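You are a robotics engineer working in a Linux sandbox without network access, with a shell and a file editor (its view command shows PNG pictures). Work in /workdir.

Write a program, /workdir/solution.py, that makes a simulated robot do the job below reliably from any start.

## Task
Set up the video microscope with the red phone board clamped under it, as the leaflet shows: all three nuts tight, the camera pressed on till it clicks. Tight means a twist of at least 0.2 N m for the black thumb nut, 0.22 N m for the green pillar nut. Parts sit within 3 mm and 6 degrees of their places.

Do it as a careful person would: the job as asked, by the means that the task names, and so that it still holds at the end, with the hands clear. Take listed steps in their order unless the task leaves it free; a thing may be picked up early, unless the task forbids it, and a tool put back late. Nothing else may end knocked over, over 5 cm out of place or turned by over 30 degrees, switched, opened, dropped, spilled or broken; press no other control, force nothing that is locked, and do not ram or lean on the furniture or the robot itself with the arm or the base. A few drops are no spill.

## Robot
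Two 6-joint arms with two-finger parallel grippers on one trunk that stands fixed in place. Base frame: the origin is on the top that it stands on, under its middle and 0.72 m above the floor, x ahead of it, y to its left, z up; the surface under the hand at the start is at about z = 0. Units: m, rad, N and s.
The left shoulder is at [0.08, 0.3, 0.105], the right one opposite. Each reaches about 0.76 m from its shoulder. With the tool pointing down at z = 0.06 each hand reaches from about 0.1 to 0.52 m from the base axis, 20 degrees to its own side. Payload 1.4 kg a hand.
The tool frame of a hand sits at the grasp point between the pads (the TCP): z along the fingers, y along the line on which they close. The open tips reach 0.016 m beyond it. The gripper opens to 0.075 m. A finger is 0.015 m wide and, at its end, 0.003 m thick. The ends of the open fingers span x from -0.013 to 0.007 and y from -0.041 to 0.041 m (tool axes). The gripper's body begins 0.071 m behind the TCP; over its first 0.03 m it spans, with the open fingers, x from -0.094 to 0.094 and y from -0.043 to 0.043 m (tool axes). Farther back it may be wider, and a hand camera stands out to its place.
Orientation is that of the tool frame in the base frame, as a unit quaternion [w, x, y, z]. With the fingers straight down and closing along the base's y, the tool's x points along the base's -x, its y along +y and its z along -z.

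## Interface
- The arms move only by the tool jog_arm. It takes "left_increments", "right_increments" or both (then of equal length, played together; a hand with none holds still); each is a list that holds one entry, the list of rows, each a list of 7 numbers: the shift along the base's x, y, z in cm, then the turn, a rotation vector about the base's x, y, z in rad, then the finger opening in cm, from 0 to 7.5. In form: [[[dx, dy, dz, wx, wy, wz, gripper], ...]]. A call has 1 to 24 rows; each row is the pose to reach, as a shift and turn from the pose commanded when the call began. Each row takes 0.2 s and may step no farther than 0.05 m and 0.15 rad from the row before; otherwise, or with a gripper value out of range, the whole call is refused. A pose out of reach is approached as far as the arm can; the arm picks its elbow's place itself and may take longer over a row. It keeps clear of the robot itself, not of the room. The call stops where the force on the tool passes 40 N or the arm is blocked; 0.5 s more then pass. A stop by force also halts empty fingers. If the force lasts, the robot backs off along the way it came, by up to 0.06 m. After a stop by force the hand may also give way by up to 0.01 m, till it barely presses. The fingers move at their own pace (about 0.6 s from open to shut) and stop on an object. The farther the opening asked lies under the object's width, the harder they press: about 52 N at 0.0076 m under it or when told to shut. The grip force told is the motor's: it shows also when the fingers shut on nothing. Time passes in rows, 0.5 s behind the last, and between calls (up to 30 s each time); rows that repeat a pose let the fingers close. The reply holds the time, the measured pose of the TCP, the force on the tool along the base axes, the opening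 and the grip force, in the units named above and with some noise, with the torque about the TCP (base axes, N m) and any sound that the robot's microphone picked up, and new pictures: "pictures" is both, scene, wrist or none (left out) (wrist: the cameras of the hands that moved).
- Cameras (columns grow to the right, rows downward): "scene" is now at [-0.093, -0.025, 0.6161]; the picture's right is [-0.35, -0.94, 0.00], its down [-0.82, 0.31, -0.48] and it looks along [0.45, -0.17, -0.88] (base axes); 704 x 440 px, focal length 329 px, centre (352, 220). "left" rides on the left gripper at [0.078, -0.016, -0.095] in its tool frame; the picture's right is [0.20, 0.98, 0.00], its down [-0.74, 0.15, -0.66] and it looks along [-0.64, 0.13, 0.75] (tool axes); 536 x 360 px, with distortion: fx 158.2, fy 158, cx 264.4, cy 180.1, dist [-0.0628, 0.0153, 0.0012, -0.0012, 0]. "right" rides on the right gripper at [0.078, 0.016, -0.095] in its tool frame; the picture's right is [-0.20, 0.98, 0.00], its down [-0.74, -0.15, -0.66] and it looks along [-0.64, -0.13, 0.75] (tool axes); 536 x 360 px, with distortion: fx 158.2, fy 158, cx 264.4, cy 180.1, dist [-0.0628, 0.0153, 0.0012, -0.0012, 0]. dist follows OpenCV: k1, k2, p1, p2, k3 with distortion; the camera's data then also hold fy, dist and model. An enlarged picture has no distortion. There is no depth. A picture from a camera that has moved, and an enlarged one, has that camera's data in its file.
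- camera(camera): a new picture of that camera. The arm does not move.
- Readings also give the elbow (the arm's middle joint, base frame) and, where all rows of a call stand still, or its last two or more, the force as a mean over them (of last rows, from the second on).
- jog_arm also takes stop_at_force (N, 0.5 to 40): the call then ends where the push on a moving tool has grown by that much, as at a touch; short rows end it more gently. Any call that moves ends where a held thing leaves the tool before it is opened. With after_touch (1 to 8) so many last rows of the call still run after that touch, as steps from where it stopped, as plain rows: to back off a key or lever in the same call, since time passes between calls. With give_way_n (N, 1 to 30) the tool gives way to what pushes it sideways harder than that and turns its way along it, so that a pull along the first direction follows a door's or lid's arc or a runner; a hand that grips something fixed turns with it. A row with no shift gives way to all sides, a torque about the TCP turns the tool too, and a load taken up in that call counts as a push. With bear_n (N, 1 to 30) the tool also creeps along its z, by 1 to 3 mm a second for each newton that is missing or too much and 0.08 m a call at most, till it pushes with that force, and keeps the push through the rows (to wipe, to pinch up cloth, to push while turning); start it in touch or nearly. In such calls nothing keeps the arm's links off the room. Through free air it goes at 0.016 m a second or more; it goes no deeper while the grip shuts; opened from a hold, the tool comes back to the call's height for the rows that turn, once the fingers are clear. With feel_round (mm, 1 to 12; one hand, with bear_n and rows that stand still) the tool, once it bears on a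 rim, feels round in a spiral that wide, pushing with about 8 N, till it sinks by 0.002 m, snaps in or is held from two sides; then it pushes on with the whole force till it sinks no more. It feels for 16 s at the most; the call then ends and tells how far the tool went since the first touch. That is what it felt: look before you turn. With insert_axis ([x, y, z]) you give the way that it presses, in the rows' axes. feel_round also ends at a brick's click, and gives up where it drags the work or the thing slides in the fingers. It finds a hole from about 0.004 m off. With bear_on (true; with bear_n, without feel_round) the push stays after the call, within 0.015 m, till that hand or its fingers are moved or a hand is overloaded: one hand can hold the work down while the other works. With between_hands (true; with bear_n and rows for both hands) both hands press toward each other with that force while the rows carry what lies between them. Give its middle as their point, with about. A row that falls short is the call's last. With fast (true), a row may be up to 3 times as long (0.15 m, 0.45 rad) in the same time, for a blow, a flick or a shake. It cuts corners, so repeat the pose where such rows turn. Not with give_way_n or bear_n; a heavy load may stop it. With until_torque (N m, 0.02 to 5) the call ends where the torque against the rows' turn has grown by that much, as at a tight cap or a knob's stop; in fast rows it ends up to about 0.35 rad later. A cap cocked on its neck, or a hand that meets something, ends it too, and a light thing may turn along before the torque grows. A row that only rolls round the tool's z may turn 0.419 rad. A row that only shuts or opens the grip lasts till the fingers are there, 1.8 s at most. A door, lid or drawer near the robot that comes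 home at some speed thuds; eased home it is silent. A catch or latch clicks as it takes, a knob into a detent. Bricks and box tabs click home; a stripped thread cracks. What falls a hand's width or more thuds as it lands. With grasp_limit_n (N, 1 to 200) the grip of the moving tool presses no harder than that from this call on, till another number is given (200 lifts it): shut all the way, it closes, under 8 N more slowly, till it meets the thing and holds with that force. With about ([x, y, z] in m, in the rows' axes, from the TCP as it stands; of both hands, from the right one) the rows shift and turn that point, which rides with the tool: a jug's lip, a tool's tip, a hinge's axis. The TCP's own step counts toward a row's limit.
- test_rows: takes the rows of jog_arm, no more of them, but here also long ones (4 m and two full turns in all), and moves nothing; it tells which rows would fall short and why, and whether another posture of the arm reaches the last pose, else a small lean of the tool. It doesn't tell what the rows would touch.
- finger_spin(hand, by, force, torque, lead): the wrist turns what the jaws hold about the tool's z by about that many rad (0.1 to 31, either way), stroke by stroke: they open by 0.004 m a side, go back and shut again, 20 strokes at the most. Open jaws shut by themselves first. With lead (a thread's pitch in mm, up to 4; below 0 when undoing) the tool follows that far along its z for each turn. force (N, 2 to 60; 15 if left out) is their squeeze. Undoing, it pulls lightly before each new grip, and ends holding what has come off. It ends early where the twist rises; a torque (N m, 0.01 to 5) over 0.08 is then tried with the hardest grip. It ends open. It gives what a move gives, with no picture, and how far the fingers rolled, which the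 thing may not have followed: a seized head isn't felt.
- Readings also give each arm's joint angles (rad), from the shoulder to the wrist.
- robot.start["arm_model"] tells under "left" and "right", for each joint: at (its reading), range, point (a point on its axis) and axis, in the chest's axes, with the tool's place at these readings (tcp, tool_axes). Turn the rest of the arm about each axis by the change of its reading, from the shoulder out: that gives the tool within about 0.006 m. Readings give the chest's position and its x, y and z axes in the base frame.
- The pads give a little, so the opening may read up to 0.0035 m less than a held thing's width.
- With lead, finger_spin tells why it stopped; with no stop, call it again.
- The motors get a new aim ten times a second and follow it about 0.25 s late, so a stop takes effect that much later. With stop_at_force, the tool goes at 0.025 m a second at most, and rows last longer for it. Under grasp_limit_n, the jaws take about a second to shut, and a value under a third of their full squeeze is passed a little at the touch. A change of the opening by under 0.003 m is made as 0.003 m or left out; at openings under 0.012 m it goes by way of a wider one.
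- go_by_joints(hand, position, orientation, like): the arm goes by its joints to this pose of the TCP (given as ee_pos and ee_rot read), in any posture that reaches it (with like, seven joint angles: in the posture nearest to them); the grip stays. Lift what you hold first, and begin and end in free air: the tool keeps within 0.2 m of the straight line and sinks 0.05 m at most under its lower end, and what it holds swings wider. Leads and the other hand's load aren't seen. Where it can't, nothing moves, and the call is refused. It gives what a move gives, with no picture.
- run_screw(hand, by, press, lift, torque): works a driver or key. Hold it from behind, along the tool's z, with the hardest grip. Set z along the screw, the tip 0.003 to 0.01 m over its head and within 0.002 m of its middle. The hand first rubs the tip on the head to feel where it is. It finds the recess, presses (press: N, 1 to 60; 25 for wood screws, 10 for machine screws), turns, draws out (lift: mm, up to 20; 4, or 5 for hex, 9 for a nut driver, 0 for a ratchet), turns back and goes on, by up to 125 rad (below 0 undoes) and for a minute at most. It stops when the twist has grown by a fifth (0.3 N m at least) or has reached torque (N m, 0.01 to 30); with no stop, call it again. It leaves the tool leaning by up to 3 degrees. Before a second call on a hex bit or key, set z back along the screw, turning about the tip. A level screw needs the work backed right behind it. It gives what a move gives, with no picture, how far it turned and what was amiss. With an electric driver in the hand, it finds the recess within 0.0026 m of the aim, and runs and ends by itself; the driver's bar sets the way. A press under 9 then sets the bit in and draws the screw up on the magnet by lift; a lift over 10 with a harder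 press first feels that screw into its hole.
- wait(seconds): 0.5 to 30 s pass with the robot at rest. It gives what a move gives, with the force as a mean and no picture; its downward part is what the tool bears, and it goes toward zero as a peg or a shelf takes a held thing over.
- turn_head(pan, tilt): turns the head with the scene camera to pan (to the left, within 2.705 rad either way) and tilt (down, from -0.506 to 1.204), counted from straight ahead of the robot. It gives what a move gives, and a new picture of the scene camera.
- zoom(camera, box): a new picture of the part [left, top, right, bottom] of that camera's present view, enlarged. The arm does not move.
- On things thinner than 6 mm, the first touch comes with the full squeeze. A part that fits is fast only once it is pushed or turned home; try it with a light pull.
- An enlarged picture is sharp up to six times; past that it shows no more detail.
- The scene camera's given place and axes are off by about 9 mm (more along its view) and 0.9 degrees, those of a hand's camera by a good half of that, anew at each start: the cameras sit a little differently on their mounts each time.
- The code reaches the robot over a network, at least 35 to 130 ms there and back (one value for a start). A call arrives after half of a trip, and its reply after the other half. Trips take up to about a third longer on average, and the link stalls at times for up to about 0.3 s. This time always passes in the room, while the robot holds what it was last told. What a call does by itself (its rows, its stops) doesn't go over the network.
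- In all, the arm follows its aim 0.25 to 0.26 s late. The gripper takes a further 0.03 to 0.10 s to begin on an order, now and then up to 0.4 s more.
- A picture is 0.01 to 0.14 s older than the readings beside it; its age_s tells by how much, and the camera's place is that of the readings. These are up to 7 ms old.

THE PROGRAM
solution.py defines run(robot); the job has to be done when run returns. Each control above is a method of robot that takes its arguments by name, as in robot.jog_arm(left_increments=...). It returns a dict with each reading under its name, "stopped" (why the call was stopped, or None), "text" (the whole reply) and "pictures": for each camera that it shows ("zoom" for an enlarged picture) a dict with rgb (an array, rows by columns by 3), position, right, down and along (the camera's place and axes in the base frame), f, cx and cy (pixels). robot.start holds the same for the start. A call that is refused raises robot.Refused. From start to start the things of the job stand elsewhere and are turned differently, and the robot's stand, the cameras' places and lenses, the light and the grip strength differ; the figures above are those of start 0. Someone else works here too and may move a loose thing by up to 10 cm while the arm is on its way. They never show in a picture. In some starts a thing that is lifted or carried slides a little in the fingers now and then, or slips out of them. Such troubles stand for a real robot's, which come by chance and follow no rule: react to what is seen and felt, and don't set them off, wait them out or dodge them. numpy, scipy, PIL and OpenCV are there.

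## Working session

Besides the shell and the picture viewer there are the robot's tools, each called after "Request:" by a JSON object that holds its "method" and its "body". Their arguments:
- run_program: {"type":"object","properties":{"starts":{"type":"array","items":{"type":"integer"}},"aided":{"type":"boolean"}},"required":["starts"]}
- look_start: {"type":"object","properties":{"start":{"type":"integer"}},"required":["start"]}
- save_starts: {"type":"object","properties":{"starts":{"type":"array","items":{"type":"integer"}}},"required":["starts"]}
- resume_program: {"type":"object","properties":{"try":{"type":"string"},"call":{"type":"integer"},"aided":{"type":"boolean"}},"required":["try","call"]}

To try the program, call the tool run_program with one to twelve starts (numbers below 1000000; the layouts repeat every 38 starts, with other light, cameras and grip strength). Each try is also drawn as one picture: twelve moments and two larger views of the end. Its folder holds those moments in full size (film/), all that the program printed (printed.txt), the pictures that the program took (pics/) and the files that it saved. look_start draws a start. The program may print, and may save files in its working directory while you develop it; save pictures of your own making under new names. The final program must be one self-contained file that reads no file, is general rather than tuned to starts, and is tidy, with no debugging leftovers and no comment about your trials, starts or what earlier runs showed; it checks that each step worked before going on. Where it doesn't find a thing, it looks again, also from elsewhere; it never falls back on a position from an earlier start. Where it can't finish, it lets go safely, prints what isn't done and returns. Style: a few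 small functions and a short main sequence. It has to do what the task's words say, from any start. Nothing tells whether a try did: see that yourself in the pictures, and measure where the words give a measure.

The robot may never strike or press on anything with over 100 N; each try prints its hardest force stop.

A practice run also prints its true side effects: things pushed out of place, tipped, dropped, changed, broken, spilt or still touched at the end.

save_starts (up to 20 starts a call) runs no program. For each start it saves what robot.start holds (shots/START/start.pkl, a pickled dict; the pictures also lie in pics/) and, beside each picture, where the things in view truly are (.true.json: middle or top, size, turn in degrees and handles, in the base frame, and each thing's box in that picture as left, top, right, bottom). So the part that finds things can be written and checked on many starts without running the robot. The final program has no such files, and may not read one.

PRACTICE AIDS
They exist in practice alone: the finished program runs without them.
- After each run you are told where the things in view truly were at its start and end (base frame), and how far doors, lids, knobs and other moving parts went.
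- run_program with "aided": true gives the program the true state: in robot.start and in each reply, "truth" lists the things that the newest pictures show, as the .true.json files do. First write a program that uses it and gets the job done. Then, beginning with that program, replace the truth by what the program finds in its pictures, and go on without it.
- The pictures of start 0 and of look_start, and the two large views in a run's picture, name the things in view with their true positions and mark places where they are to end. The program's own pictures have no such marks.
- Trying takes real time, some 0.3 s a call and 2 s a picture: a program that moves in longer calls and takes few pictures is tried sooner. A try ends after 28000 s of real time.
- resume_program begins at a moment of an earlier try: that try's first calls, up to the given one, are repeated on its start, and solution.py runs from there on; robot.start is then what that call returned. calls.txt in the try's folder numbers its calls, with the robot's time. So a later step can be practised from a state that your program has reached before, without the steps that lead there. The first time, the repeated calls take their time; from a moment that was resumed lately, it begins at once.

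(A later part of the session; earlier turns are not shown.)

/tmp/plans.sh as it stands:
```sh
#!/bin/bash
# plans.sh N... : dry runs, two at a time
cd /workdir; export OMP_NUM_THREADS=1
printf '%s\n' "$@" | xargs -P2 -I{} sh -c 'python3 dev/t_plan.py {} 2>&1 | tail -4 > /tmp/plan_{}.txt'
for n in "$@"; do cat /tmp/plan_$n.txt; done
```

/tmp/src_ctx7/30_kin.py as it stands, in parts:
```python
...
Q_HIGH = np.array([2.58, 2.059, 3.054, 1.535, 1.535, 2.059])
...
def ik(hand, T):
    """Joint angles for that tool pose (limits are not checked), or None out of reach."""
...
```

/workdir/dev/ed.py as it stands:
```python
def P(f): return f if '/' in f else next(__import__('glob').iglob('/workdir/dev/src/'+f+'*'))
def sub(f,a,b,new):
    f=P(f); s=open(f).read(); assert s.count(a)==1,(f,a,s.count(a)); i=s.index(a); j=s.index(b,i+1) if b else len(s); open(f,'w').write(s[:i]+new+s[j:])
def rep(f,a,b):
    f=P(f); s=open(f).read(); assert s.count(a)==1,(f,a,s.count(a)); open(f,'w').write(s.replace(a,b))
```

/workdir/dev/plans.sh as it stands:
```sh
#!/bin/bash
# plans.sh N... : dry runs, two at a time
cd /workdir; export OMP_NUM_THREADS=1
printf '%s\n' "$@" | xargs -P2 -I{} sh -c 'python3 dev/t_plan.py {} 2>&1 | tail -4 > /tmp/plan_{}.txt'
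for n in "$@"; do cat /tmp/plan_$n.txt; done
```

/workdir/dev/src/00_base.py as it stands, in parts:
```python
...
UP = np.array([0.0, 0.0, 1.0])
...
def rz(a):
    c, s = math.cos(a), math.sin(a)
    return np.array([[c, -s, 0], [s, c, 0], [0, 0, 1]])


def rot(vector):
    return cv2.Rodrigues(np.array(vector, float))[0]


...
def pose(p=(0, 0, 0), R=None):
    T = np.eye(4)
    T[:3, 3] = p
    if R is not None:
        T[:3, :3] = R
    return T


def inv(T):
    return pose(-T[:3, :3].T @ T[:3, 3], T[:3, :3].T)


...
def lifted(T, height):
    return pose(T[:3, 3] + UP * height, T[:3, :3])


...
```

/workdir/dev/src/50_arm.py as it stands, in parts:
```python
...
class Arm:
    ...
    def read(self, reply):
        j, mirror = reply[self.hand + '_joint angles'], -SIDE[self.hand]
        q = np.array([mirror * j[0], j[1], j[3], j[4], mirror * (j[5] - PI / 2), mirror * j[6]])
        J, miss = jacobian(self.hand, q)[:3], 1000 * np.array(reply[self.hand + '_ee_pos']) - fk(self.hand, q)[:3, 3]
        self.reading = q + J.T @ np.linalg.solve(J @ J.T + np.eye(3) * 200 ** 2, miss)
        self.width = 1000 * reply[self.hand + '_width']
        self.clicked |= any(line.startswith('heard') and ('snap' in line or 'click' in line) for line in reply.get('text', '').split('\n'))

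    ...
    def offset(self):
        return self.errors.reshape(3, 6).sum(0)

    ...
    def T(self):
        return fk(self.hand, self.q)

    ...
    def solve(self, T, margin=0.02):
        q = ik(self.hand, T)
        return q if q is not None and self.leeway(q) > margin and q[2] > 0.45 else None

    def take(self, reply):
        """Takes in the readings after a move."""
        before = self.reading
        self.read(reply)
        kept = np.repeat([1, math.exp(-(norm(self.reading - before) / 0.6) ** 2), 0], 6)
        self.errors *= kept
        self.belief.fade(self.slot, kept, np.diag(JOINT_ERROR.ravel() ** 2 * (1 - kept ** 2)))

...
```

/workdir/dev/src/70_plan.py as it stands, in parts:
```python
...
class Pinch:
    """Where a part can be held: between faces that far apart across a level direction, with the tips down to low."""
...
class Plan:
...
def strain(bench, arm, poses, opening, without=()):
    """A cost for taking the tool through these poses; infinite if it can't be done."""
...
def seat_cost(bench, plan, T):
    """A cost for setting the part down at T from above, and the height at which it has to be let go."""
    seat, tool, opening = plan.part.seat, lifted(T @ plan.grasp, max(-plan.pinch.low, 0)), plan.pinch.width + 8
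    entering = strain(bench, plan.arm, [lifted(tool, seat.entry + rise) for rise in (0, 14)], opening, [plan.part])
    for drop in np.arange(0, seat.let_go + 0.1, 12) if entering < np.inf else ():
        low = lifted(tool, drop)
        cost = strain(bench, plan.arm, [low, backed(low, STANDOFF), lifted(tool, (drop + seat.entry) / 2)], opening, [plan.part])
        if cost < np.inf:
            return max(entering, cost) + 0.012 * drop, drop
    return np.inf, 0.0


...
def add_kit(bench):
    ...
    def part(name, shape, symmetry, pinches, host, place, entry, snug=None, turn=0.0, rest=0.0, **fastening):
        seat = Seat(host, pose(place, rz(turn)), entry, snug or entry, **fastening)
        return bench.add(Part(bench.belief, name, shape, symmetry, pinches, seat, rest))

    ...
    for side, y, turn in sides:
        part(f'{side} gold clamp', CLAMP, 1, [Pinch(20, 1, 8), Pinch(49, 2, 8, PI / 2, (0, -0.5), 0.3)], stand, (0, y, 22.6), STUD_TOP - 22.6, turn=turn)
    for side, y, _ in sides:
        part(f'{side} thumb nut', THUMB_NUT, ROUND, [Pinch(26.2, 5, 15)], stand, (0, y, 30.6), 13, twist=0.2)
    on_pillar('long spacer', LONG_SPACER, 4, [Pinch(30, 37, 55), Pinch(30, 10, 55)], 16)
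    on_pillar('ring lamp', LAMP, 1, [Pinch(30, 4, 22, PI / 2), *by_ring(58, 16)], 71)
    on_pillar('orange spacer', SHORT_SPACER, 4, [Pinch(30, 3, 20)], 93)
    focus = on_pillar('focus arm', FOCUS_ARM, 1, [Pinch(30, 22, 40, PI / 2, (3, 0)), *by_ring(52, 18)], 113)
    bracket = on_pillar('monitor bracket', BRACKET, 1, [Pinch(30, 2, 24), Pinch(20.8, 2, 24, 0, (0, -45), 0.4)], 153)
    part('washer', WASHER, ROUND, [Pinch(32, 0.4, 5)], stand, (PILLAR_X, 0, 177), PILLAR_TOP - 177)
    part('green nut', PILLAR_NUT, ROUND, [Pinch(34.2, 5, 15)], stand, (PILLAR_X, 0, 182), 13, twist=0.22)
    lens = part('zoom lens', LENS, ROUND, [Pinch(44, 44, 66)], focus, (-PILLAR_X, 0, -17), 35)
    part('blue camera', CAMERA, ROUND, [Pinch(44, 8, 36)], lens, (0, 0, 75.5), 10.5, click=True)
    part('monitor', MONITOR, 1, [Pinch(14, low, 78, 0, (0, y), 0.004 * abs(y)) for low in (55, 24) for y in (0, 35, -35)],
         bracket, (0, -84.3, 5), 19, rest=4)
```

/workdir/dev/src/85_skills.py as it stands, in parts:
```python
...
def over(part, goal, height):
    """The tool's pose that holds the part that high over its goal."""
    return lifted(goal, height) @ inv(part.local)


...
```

```bash
cd /workdir; export OMP_NUM_THREADS=1; python3 - <<'EOF'
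exec(open('/workdir/dev/ed.py').read())
rep('50','''    def take(self, reply):''','''    def eased(self, T, point):
        """The pose T, leant a little about that point if the wrist does not bend far enough for it."""
        q = ik(self.hand, T)
        excess = 0 if q is None else q[3] - self.offset[3] - Q_HIGH[3] + 0.03
        for lean in np.arange(0.02, 0.17, 0.02) if 0 < excess < 0.3 else ():
            leant = pose(point, rot(-lean * rz(q[0])[:, 1])) @ pose(-point) @ T
            if self.solve(leant, 0.03) is not None:
                return leant
        return T

    def take(self, reply):''')
rep('70','''    entering = strain(bench, plan.arm, [lifted(tool, seat.entry + rise) for rise in (0, 14)], opening, [plan.part])
''','''    hover = [plan.arm.eased(lifted(tool, height), T[:3, 3] + UP * height) for height in (seat.entry + 6, seat.entry + 14)]
    entering = strain(bench, plan.arm, [lifted(tool, seat.snug + 4), *hover], opening, [plan.part])
''')
rep('85','''    return lifted(goal, height) @ inv(part.local)''','''    T = lifted(goal, height)
    return part.parent.eased(T @ inv(part.local), T[:3, 3]) if height > part.seat.snug + 4 else T @ inv(part.local)''')
rep('70','Pinch(20.8, 2, 24, 0, (0, -45), 0.4)]','*[Pinch(20.8, 2, 24, 0, (0, -y), y / 120) for y in (45, 85)]]')
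EOF
ALL=1 dev/plans.sh 1 7
```

```text
1 [ 276. -384.] -0deg 52s rows 3349: crad r0t20k14 VIA, crad r0t0, boar r0t0, clam r0t10, clam r0t0, thum r0t0, long r0t60d24, lamp r0t20d60, oran r0t20d36, focu r0t20, brac r0t0 VIA, brac r1t30, wash r0t30, gree r0t30, lens r0t45, came r0t40, moni r0t0 VIA, moni r5t40
7 [ 277. -184.] -0deg 27s rows 3001: crad r0t0, boar r0t10, clam l1t30, clam r0t0, thum l0t30, thum r0t0, long l0t60d24, lamp r0t20d60, oran r0t20d36, focu r0t40, brac r0t-30 c3.0, wash r0t-30, gree r0t40, lens r0t45, came r0t40, moni l1t70
```

```bash
cd /workdir && wc -l dev/src/* && ls
```

```text
   101 dev/src/00_base.py
   127 dev/src/10_solid.py
   114 dev/src/15_models.py
   165 dev/src/20_vision.py
   130 dev/src/25_search.py
    49 dev/src/30_kin.py
    87 dev/src/40_belief.py
   257 dev/src/50_arm.py
   226 dev/src/60_bench.py
   305 dev/src/70_plan.py
   152 dev/src/80_survey.py
   262 dev/src/85_skills.py
   111 dev/src/90_main.py
  2086 total
dev
leaf.png
m.png
m1.png
m2.png
pics
runs
shots
solution.py
start0
```

```bash
cd /workdir && cat dev/src/50_arm.py dev/src/60_bench.py
```

```text
# ---------------------------------------------------------------- arms and cameras

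# How far the joints may be from their readings: for good, in one posture, and after one move.
JOINT_ERROR = np.array([[15, 15, 18, 35, 35, 50], [4, 4, 5, 6, 6, 6], [1.5, 0.6, 0.6, 1, 1.5, 2]]) / 1000
PARKED = np.array([0.0, -0.7, 1.55, 0.6, 0.0, 0.0])
STIFFNESS = np.array([80, 80, 80, 10, 10, 10]) * 1000.0                # of the joints, in N mm per rad
MOST_SAG = np.array([4, 25, 20, 60, 40, 30]) / 1000
SHAKE = 0.011, -0.009, 0.007, -0.005, 0.0035, -0.002, 0, 0
WIDE_OPEN, FULL_SQUEEZE = 75.0, 200


class Stopped(Trouble):
    """A move ended before its last row."""


class Arm:
    """One arm. Its poses and joint angles are true ones, as far as they are known, not those that it reads."""

    def __init__(self, robot, belief, hand):
        self.robot, self.belief, self.hand = robot, belief, hand
        self.errors, self.slot = np.zeros(18), belief.claim(self, np.diag(JOINT_ERROR.ravel() ** 2))
        self.held, self.held_width, self.clicked, self.foot = None, 0.0, False, pose((60, 300 * SIDE[hand], 0))
        self.read(robot.start)
        self.aim, self.sag, self.opening = self.reading, np.zeros(6), WIDE_OPEN
        self.camera = Camera(robot, belief, hand, self, spread(4.5, 0.006))

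    def read(self, reply):
        j, mirror = reply[self.hand + '_joint angles'], -SIDE[self.hand]
        q = np.array([mirror * j[0], j[1], j[3], j[4], mirror * (j[5] - PI / 2), mirror * j[6]])
        J, miss = jacobian(self.hand, q)[:3], 1000 * np.array(reply[self.hand + '_ee_pos']) - fk(self.hand, q)[:3, 3]
        self.reading = q + J.T @ np.linalg.solve(J @ J.T + np.eye(3) * 200 ** 2, miss)
        self.width = 1000 * reply[self.hand + '_width']
        self.clicked |= any(line.startswith('heard') and ('snap' in line or 'click' in line) for line in reply.get('text', '').split('\n'))

    @property
    def offset(self):
        return self.errors.reshape(3, 6).sum(0)

    @property
    def q(self):
        return self.reading + self.offset

    @property
    def T(self):
        return fk(self.hand, self.q)

    @property
    def target(self):
        """Where the joints would come to rest if nothing held them back."""
        return self.aim + self.offset - self.sag

    @property
    def aimed(self):
        return fk(self.hand, self.target)

    def nudge(self, change):
        self.errors = self.errors + change

    def slope(self):
        H = np.zeros((6, Belief.SIZE))
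        H[:, self.slot] = np.tile(jacobian(self.hand, self.q), 3)
        return H

    def leeway(self, q):
        """How far the joints are from their ends."""
        return min((q - self.offset - Q_LOW).min(), (Q_HIGH - q + self.offset).min())

    def nimble(self, q):
        """Whether the arm is well away from its ends, from full stretch, and from having its hand over its own foot."""
        return self.leeway(q) > 0.015 and q[2] > 0.44 and (links(self.hand, q)[3] - links(self.hand, q)[0]) @ rz(q[0])[:, 0] > 25

    def solve(self, T, margin=0.02):
        q = ik(self.hand, T)
        return q if q is not None and self.leeway(q) > margin and q[2] > 0.45 else None

    def eased(self, T, point):
        """The pose T, leant a little about that point if the wrist does not bend far enough for it."""
        q = ik(self.hand, T)
        excess = 0 if q is None else q[3] - self.offset[3] - Q_HIGH[3] + 0.03
        for lean in np.arange(0.02, 0.17, 0.02) if 0 < excess < 0.3 else ():
            leant = pose(point, rot(-lean * rz(q[0])[:, 1])) @ pose(-point) @ T
            if self.solve(leant, 0.03) is not None:
                return leant
        return T

    def take(self, reply):
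        """Takes in the readings after a move."""
        before = self.reading
        self.read(reply)
        kept = np.repeat([1, math.exp(-(norm(self.reading - before) / 0.6) ** 2), 0], 6)
        self.errors *= kept
        self.belief.fade(self.slot, kept, np.diag(JOINT_ERROR.ravel() ** 2 * (1 - kept ** 2)))

    def send(self, path, **options):
        """Runs through these joint angles, one row each."""
        for start in range(0, len(path), 24):
            aims, begin = [q - self.offset + self.sag for q in path[start:start + 24]], fk(self.hand, self.aim)
            rows = [[*map(float, gap(begin, fk(self.hand, q)) * (0.1, 0.1, 0.1, 1, 1, 1)), self.opening / 10] for q in aims]
            try:
                reply = self.robot.jog_arm(**{self.hand + '_increments': [rows]}, **options)
            except self.robot.Refused as refusal:
                raise Trouble(f'a move was refused: {refusal}') from refusal
            self.take(reply)
            self.aim = aims[-1]
            stop = reply['stopped'] or 'out of reach' in reply['text'] and 'a pose was out of reach'
            if stop:
                self.aim = self.reading
                self.take(self.robot.wait(seconds=1.0))
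            if self.held and not self.opening and self.width < self.held_width - 5:
                lost, self.held = self.held, None
                lost.attach(None)
                lost.found = False
                raise Trouble(f'the {lost.name} slipped out of the fingers')
            if stop:
                raise Stopped(stop)

    def along(self, T, step=25.0, turn=0.1, start=None):
        """Joint angles on the straight line to T."""
        start = self.aimed if start is None else start
        way = gap(start, T)
        count = int(max(norm(way[:3]) / step, norm(way[3:]) / turn)) + 1
        path = [self.solve(moved(start, way * (k + 1) / count), -0.01) for k in range(count)]
        if any(q is None for q in path):
            raise Trouble('a pose is out of reach')
        return path

    def line(self, T, step=25.0, **options):
        self.send(self.along(T, step), **options)

    def swing(self, *stops):
        """Goes straight in joint angles from each stop to the next, slowing down at each."""
        path = [self.target]
        for stop in stops:
            steps = joint_steps(self.hand, path[-1], stop, 32.0, 0.13)
            path += [(3 * steps[0] + steps[1]) / 4, *steps[1:-1], (steps[-2] + 3 * stop) / 4, stop]
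        self.send(path[1:])

    def shake(self, q):
        """A dying shake about q, which keeps friction from leaving an error; it moves the tool as little as can be."""
        J = jacobian(self.hand, q)[:3] * np.array([[1], [1], [2]])
        signs = min(product((1, -1), (1.3,), (1.3, -1.3), *[(1, -1)] * 3), key=lambda s: norm(J @ s))
        return [q + size * np.array(signs) for size in SHAKE]

    def settle(self, T, within):
        """Goes to T through free air, and allows from then on for the sag that shows there."""
        for _ in range(3):
            path = self.along(T, 12.0)
            self.send(path + self.shake(path[-1]))
            miss = gap(self.T, T)
            if max(norm(miss[:3] / within), norm(miss[3:]) / (0.01 * np.max(within))) < 1:
                break
            self.sag = np.clip(self.sag + 0.8 * (path[-1] - self.q), -MOST_SAG, MOST_SAG)

    def pushing(self, T, point, force):
        """The joint angles to aim at, for the tool to stand at T and push that point straight down with that force."""
        q = self.along(T, start=T)[0]
        return q - force * (lever(point - T[:3, 3]) @ jacobian(self.hand, q))[2] / STIFFNESS

    def relax(self):
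        """Stops pushing."""
        self.line(self.T, 6.0)

    def grip(self, opening, squeeze=FULL_SQUEEZE):
        self.opening, self.sag = opening, np.zeros(6)
        with suppress(Stopped):
            self.send([self.target] * (3 if squeeze == FULL_SQUEEZE else 8), grasp_limit_n=squeeze)

    def bodies(self, q):
        """The arm at those joint angles, as shapes with their poses; the fingers come first, the foot last."""
        shoulder, elbow, _, _, T = links(self.hand, q)
        return [(fingers(round(self.width), 1.5), T), (PALM, T), (FORE_LINK, pose(elbow, rz(q[0]) @ ry(q[1] + q[2]))),
                (UPPER_LINK, pose(shoulder, rz(q[0]) @ ry(q[1]))), (FOOT, self.foot)]

    def balls(self, q, opening):
        """Balls that fill the arm at those joint angles, six for its links first."""
        _, elbow, wrist, _, T = links(self.hand, q)
        hand = hand_balls(round(opening), -16 * SIDE[self.hand])
        return np.r_[np.c_[np.linspace(elbow, wrist, 6), np.linspace(55, 42, 6)], np.c_[apply(T, hand[:, :3]), hand[:, 3]]]


def joint_steps(hand, a, b, step, turn):
    """Joint angles from a to b, close enough that the tool goes and turns no farther than that between two."""
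    speeds = [jacobian(hand, a + (b - a) * share) @ (b - a) for share in (0, 0.25, 0.5, 0.75, 1)]
    count = max(max(norm(v[:3]) / step, norm(v[3:]) / turn, np.abs(b - a).max() / 0.2) for v in speeds)
    return list(np.linspace(a, b, int(count) + 2))


class Camera(Frame):
    def __init__(self, robot, belief, name, parent, cov):
        self.robot, self.name, self.lens = robot, name, robot.start['pictures'][name]
        super().__init__(belief, parent, inv(parent.T) @ told_pose(self.lens), cov)
        self.size = np.array(self.lens['rgb'].shape[1::-1])

    def pixels(self, points):
        """Where the points lie in its whole picture."""
        v = apply(inv(self.T), points)
        v = np.clip(v[:, :2] / np.maximum(v[:, 2:], 1.0), -2, 2)
        k1, k2 = self.lens['dist'][:2] if 'dist' in self.lens else (0, 0)
        r2 = dots(v, v)[:, None]
        return v * (1 + k1 * r2 + k2 * r2 ** 2) * self.lens['f'] + (self.lens['cx'], self.lens['cy'])

    def recall(self, view):
        view.T = self.T

    def enlarge(self, corner, size):
        box = [int(round(v)) for v in (*corner, *(corner + size))]
        return self.robot.zoom(camera=self.name, box=box)['pictures']['zoom']

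    def zoom(self, points, margin=8.0):
        """An enlarged picture of the points."""
        pixels = np.clip(self.pixels(points), 0, self.size)
        lo, hi = pixels.min(0), pixels.max(0)
        margin *= self.lens['f'] / norm(np.mean(points, 0) - self.T[:3, 3])
        size = self.size * np.clip(((hi - lo + 2 * margin) / self.size).max(), 1 / 6, 0.8)
        return View(self.enlarge(np.clip((lo + hi - size) / 2, 0, self.size - size), size), self.T)


class Head(Camera):
    """The scene camera; it rides on the pose that the robot tells for it."""

    def __init__(self, robot, belief):
        self.told = told_pose(robot.start['pictures']['scene'])
        super().__init__(robot, belief, 'scene', Frame(belief, None, self.told, spread(0, 0)), spread(8.0, 0.012))

    def turn(self, pan, tilt=1.0):
        picture = self.robot.turn_head(pan=pan, tilt=tilt)['pictures']['scene']
        self.parent.local = self.told = told_pose(picture)
        self.loosen(spread(0.2, 0.0005))
        return picture

    def mosaic(self, pan, points, times=3):
        """The whole view at that pan, pieced together from enlarged pictures where the points lie."""
        whole = self.turn(pan)
        rgb = cv2.resize(np.ascontiguousarray(whole['rgb']), None, fx=times, fy=times)
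        whole = dict(whole, rgb=rgb, **{key: whole[key] * times for key in ('f', 'cx', 'cy')})
        pixels, tile = self.pixels(points), self.size / times
        for cell in np.unique(pixels[((pixels > 0) & (pixels < self.size)).all(1)] // tile, axis=0):
            part = self.enlarge(np.clip(cell * tile - 2, 0, self.size - tile - 4), tile + 4)
            k, (x, y), (width, height) = whole['f'] / part['f'], (cell * self.size).astype(int), self.size
            M = np.c_[np.eye(2) * k, [whole[c] - 0.5 - k * (part[c] - 0.5) - at for c, at in (('cx', x), ('cy', y))]]
            piece, plain = cv2.warpAffine(part['rgb'], M, (width, height), borderMode=cv2.BORDER_REPLICATE), rgb[y:y + height, x:x + width]
            plain[:] = np.minimum(piece * (plain.mean((0, 1)) / piece.mean((0, 1))), 255)
        return View(whole, self.T)

    def recall(self, view):
        """Takes the head to stand as it did for that view."""
        self.parent.local = view.told
        view.T = self.T

    def face(self, point):
        """Turns to the point, unless that is well in view."""
        self.parent.local = self.told
        if np.abs(self.pixels(point[None])[0] / self.size - 0.5).max() > 0.33:
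            way = point - self.T[:3, 3]
            self.turn(math.atan2(way[1], way[0]), float(np.clip(math.atan2(-way[2], norm(way[:2])), 0.6, 1.15)))


# ---------------------------------------------------------------- the bench: things, looking and finding a way

ROUND = 24                                        # the symmetry given to round things
ON_TABLE = spread((25, 25, 0.1), (0.001, 0.001, 0.2))
MODEL_ERROR = spread(0.12, 0.003)


class Thing(Frame):
    """Something with a shape. It lies at height rest till it is moved, and looks the same after each 1/symmetry turn."""

    def __init__(self, belief, name, shape, symmetry=1, rest=0.0):
        super().__init__(belief, None, pose(), spread(0, 0))
        self.name, self.shape, self.symmetry, self.rest = name, shape, symmetry, rest
        self.found = self.mapped = self.seated = False

    @property
    def middle(self):
        return apply(self.T, self.shape.middle)

    @property
    def corners(self):
        return apply(self.T, self.shape.corners)

    def turns(self):
        return [pose(R=rz(2 * PI * k / self.symmetry)) for k in range(self.symmetry)]


class Clutter:
    """How far points are from whatever else stands about: all that could lie behind pixels which don't show bare mat."""
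    CELL, CORNER, COUNT = 10.0, np.array([-400.0, -1100.0, 0.0]), (140, 220, 72)

    def __init__(self, surveys):
        floor = np.stack(np.meshgrid(*map(np.arange, self.COUNT[:2]), 0, indexing='ij'), -1)[:, :, 0] * self.CELL + self.CORNER
        free, mat = np.zeros((*floor.shape[:2], 30), bool), np.zeros(floor.shape[:2], bool)
        for survey in surveys:
            survey.camera.recall(survey.view)
            bare = cv2.morphologyEx(survey.mat.astype(np.uint8), cv2.MORPH_OPEN, np.ones((7, 7))) > 0
            clear = cv2.morphologyEx((bare | survey.covered).astype(np.uint8), cv2.MORPH_CLOSE, np.ones((5, 5))) > 0
            for level in reversed(range(free.shape[2])):
                pixels = survey.view.project(floor + UP * level * self.CELL)
                inside = survey.view.inside(pixels)
                free[..., level] |= inside & (survey.lookup(clear, pixels) | survey.lookup(survey.robot, pixels) & (floor[..., 0] < 150))
            mat |= inside & survey.lookup(bare, pixels)
        labels, _ = ndimage.label(ndimage.binary_opening(mat))
        rows = np.argwhere(labels == np.bincount(labels[labels > 0]).argmax())
        table = cv2.fillConvexPoly(np.zeros(mat.shape, np.uint8), cv2.convexHull(np.r_[rows, rows * (0, 1)][:, ::-1].astype(np.int32)), 1)
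        height = np.where(free.any(2), np.minimum((free.argmax(2) + 1) // 2, 8), self.COUNT[2])
        height[floor[..., 0] < 20] = 0
        self.set_heights(ndimage.median_filter(np.where(table, height, self.COUNT[2]), 2))

    def set_heights(self, height):
        self.height, self.room = height, np.full(self.COUNT, np.inf, np.float32)
        for level in np.unique(height[height > 0]):
            aside, above = ndimage.distance_transform_edt(height < level), np.maximum(np.arange(self.COUNT[2]) - level + 1, 0)
            self.room = np.minimum(self.room, self.CELL * np.hypot(aside[..., None], above, dtype=np.float32))

    def distance(self, points):
        return ndimage.map_coordinates(self.room, ((points - self.CORNER) / self.CELL).T, order=1, mode='nearest')


class Bench:
    def __init__(self, robot):
        self.robot, self.belief = robot, Belief()
        self.arms = [Arm(robot, self.belief, hand) for hand in SIDE]
        self.head = Head(robot, self.belief)
        self.plan = None
        self.things, self.surveys, self.clutter, self.chance = [], [], None, np.random.default_rng(0)
        self.jaws, self.stand = Thing(self.belief, 'fingers', None), self.add(Thing(self.belief, 'stand', STAND))

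    def add(self, thing):
        self.things.append(thing)
        return thing

    @property
    def parts(self):
        return [thing for thing in self.things if isinstance(thing, Part)]

    def scene(self, *without):
        return [(thing.shape, thing.T) for thing in self.things if thing.found and thing not in without]

    def robot_bodies(self):
        return [body for arm in self.arms for body in arm.bodies(arm.q)] + [MAST]

    def see(self, view, camera, thing, slack=None, least=0.45, others=None):
        """Fits the thing to the view and learns from that; tells whether it is there. slack is how far it may have slipped."""
        view.T = camera.T
        if others is None:
            others = self.scene(thing) + (self.robot_bodies() if camera is self.head else camera.parent.bodies(camera.parent.q)[:1])
        doubt = thing.doubt(camera) + MODEL_ERROR
        fit = locate(view, thing.shape, thing.T, doubt, others)
        if slack is not None and fit.score < 0.85:
            axes = both(np.eye(3) if thing.parent is None else thing.parent.T[:3, :3])
            far = locate(view, thing.shape, thing.T, doubt + axes @ slack @ axes.T, others)
            if far.score > max(fit.score + 0.15, 0.6) and far.count > max(0.5 * fit.count, 20):
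                fit = far
        surprise = gap(thing.T, fit.T)
        if slack is not None and fit.score > 0.6 and surprise @ np.linalg.solve(doubt, surprise) > 16:
            thing.loosen(slack)
        return fit.count >= 12 and fit.score >= least and self.learn(camera, thing, fit)

    def learn(self, camera, thing, fit):
        """Takes in a fit, allowing for a model that is a little off, most of all in the distance that its size tells."""
        carry, sight = lever(fit.T[:3, 3] - fit.middle), np.r_[fit.middle - camera.T[:3, 3], 0, 0, 0] * 0.12 / thing.shape.radius
        soften = np.linalg.inv(np.eye(6) + fit.info @ (carry @ MODEL_ERROR @ carry.T + np.outer(sight, sight)))
        self.belief.observe(thing.slope(camera), soften @ fit.info, soften @ (fit.pull + fit.info @ gap(thing.T, fit.T)))
        return True

    def look(self, camera, things, slack=None, points=None):
        """Takes one picture of the things and gives those that it shows. The last of them may have slipped by slack."""
        points = np.concatenate([thing.corners for thing in things]) if points is None else points
        if camera is self.head:
            camera.face(points.mean(0))
        view = camera.zoom(points, 8.0 if slack is None else 16.0)
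        return [thing for thing in things if self.see(view, camera, thing, slack if thing is things[-1] else None)]

    def clearance(self, arm, path, opening, load=None, without=()):
        """The least room round the arm, and round a load (points in the tool frame), at each of these joint angles."""
        balls = np.array([arm.balls(q, opening) for q in path])
        if load is not None:
            balls = np.concatenate([balls, [np.c_[apply(fk(arm.hand, q), load), np.zeros(len(load))] for q in path]], 1)
        radius = balls[..., 3] + np.minimum(0.3 * balls[..., 3], 5)
        room = np.minimum(balls[..., 2] + 6, self.clutter.distance(balls[..., :3].reshape(-1, 3)).reshape(radius.shape) + 6) - radius
        other = self.arms[arm is self.arms[0]]
        own, others = [(FOOT_ZONE, arm.foot), (FOOT, arm.foot), MAST], [(FOOT_ZONE, other.foot), (COLUMN_ZONE, other.foot), *other.bodies(PARKED)]
        for bodies, extra in ((self.scene(*without), 0), (own, 4), (others, 7)):
            for shape, T in bodies:
                local = apply(inv(T), balls[..., :3])
                near = ((local > shape.lo - radius[..., None] - 40) & (local < shape.hi + radius[..., None] + 40)).all(-1)
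                room[near] = np.minimum(room[near], shape.distance(local[near]) - radius[near] - extra)
        for k, q in enumerate(path):
            upper = apply(inv(pose(links(arm.hand, q)[0], rz(q[0]) @ ry(q[1]))), balls[k, 6:, :3])
            room[k, 6:] = np.minimum(room[k, 6:], UPPER_LINK.distance(upper) - radius[k, 6:] - 6)
        return np.minimum(room.min(1), 40)

    def travel(self, arm, q, opening=None):
        """Takes the arm to those joint angles, with the other one out of the way. The fingers only move in free air."""
        self.park(self.arms[arm is self.arms[0]])
        if opening not in (None, arm.opening):
            self.swing(arm, Route(self, arm, arm.target).climb(arm.target)[-1])
            arm.grip(opening)
        self.swing(arm, q)

    def park(self, arm):
        if np.abs(arm.q - PARKED).max() > 0.15:
            self.swing(arm, PARKED)

    def swing(self, arm, q):
        for _ in range(3):
            try:
                return arm.swing(*Route(self, arm, q).find())
            except Stopped as stop:
                print(f'The {arm.hand} arm was held up: {stop}')
        raise Trouble(f'the {arm.hand} arm does not get through')


class Route:
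    """The search for a way along which an arm, with what it holds, can swing to a goal."""

    def __init__(self, bench, arm, goal):
        self.bench, self.arm, self.ends = bench, arm, [arm.target, goal]
        self.load = None if arm.held is None else apply(arm.held.local, arm.held.shape.sketch)
        self.chance, self.checked, self.ample = bench.chance, {}, 22
        self.tight = self.room(self.ends) - 2

    def room(self, path):
        arm = self.arm
        room = self.bench.clearance(arm, path, arm.width if arm.held else max(arm.width, arm.opening), self.load, [arm.held])
        return np.where([arm.nimble(q) for q in path], room, np.minimum(room, 0))

    def tips(self, path):
        return np.array([fk(self.arm.hand, q)[:3, 3] for q in path])

    def free(self, path):
        """Where there is room enough; near its ends the way may be as tight as they are."""
        away = np.linalg.norm(self.tips(path)[:, None] - self.tips(self.ends), axis=2)
        return self.room(path) > np.minimum((self.tight + self.ample / 150 * away).min(1), self.ample)

    def climb(self, q):
        """Short steps from q toward ever more room."""
        steps = []
        for _ in range(10):
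            J = jacobian(self.arm.hand, q) * np.array([[1], [1], [1], [160], [160], [160]])
            tries = q + (unit(self.chance.normal(size=(40, 6)) + (0, 0, 1, 0, 0, 0)) * 22) @ J @ np.linalg.inv(J.T @ J + 900 * np.eye(6))
            room = self.room(tries)
            q = tries[room.argmax()]
            steps.append(q)
            if room.max() > 34:
                break
        return steps

    def shortest(self, nodes):
        """The shortest chain of nodes from the first to the second with all its links free, or None."""
        spots = np.c_[np.array(nodes) * (60, 60, 60, 60, 60, 40), self.tips(nodes)]
        cost = np.linalg.norm(spots[:, None] - spots, axis=2) ** 1.05 + 40
        while True:
            for (a, b), free in self.checked.items():
                cost[a, b] = cost[b, a] = cost[a, b] if free else np.inf
            before, chain = dijkstra(cost, indices=1, return_predecessors=True)[1], [0]
            if before[0] < 0 or len(self.checked) > 900:
                return None
            while chain[-1] != 1:
                chain.append(before[chain[-1]])
            for link in zip(chain, chain[1:]):
                if link not in self.checked:
                    self.checked[link] = self.free(joint_steps(self.arm.hand, nodes[link[0]], nodes[link[1]], 12.0, 0.1)).all()
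                if not self.checked[link]:
                    break
            else:
                return [nodes[k] for k in chain[1:]]

    def find(self):
        nodes = list(self.ends)
        for attempt, self.ample in enumerate((22, 22, 22, 15, 15, 10, 10)):
            stops, self.checked = [], {link: free for link, free in self.checked.items() if free or attempt not in (3, 5)}
            for end in self.ends:
                steps = self.climb(end)
                tucked = np.r_[steps[-1][0], -0.45, 1.2, 1.2, 0, steps[-1][5]]
                stops += steps + [steps[-1] + share * (tucked - steps[-1]) - (0, rise, 0, 0, 0, 0) + self.chance.normal(0, 0.1 * attempt, 6)
                                  for share in (0, 0.2, 0.45, 0.9) for rise in (0, 0.15, 0.35) if share or rise]
            nodes += [q for q, free in zip(stops, self.free(stops)) if free]
            way = self.shortest(nodes)
            if way:
                return way
        raise Trouble('there is no clear way for the arm')
```

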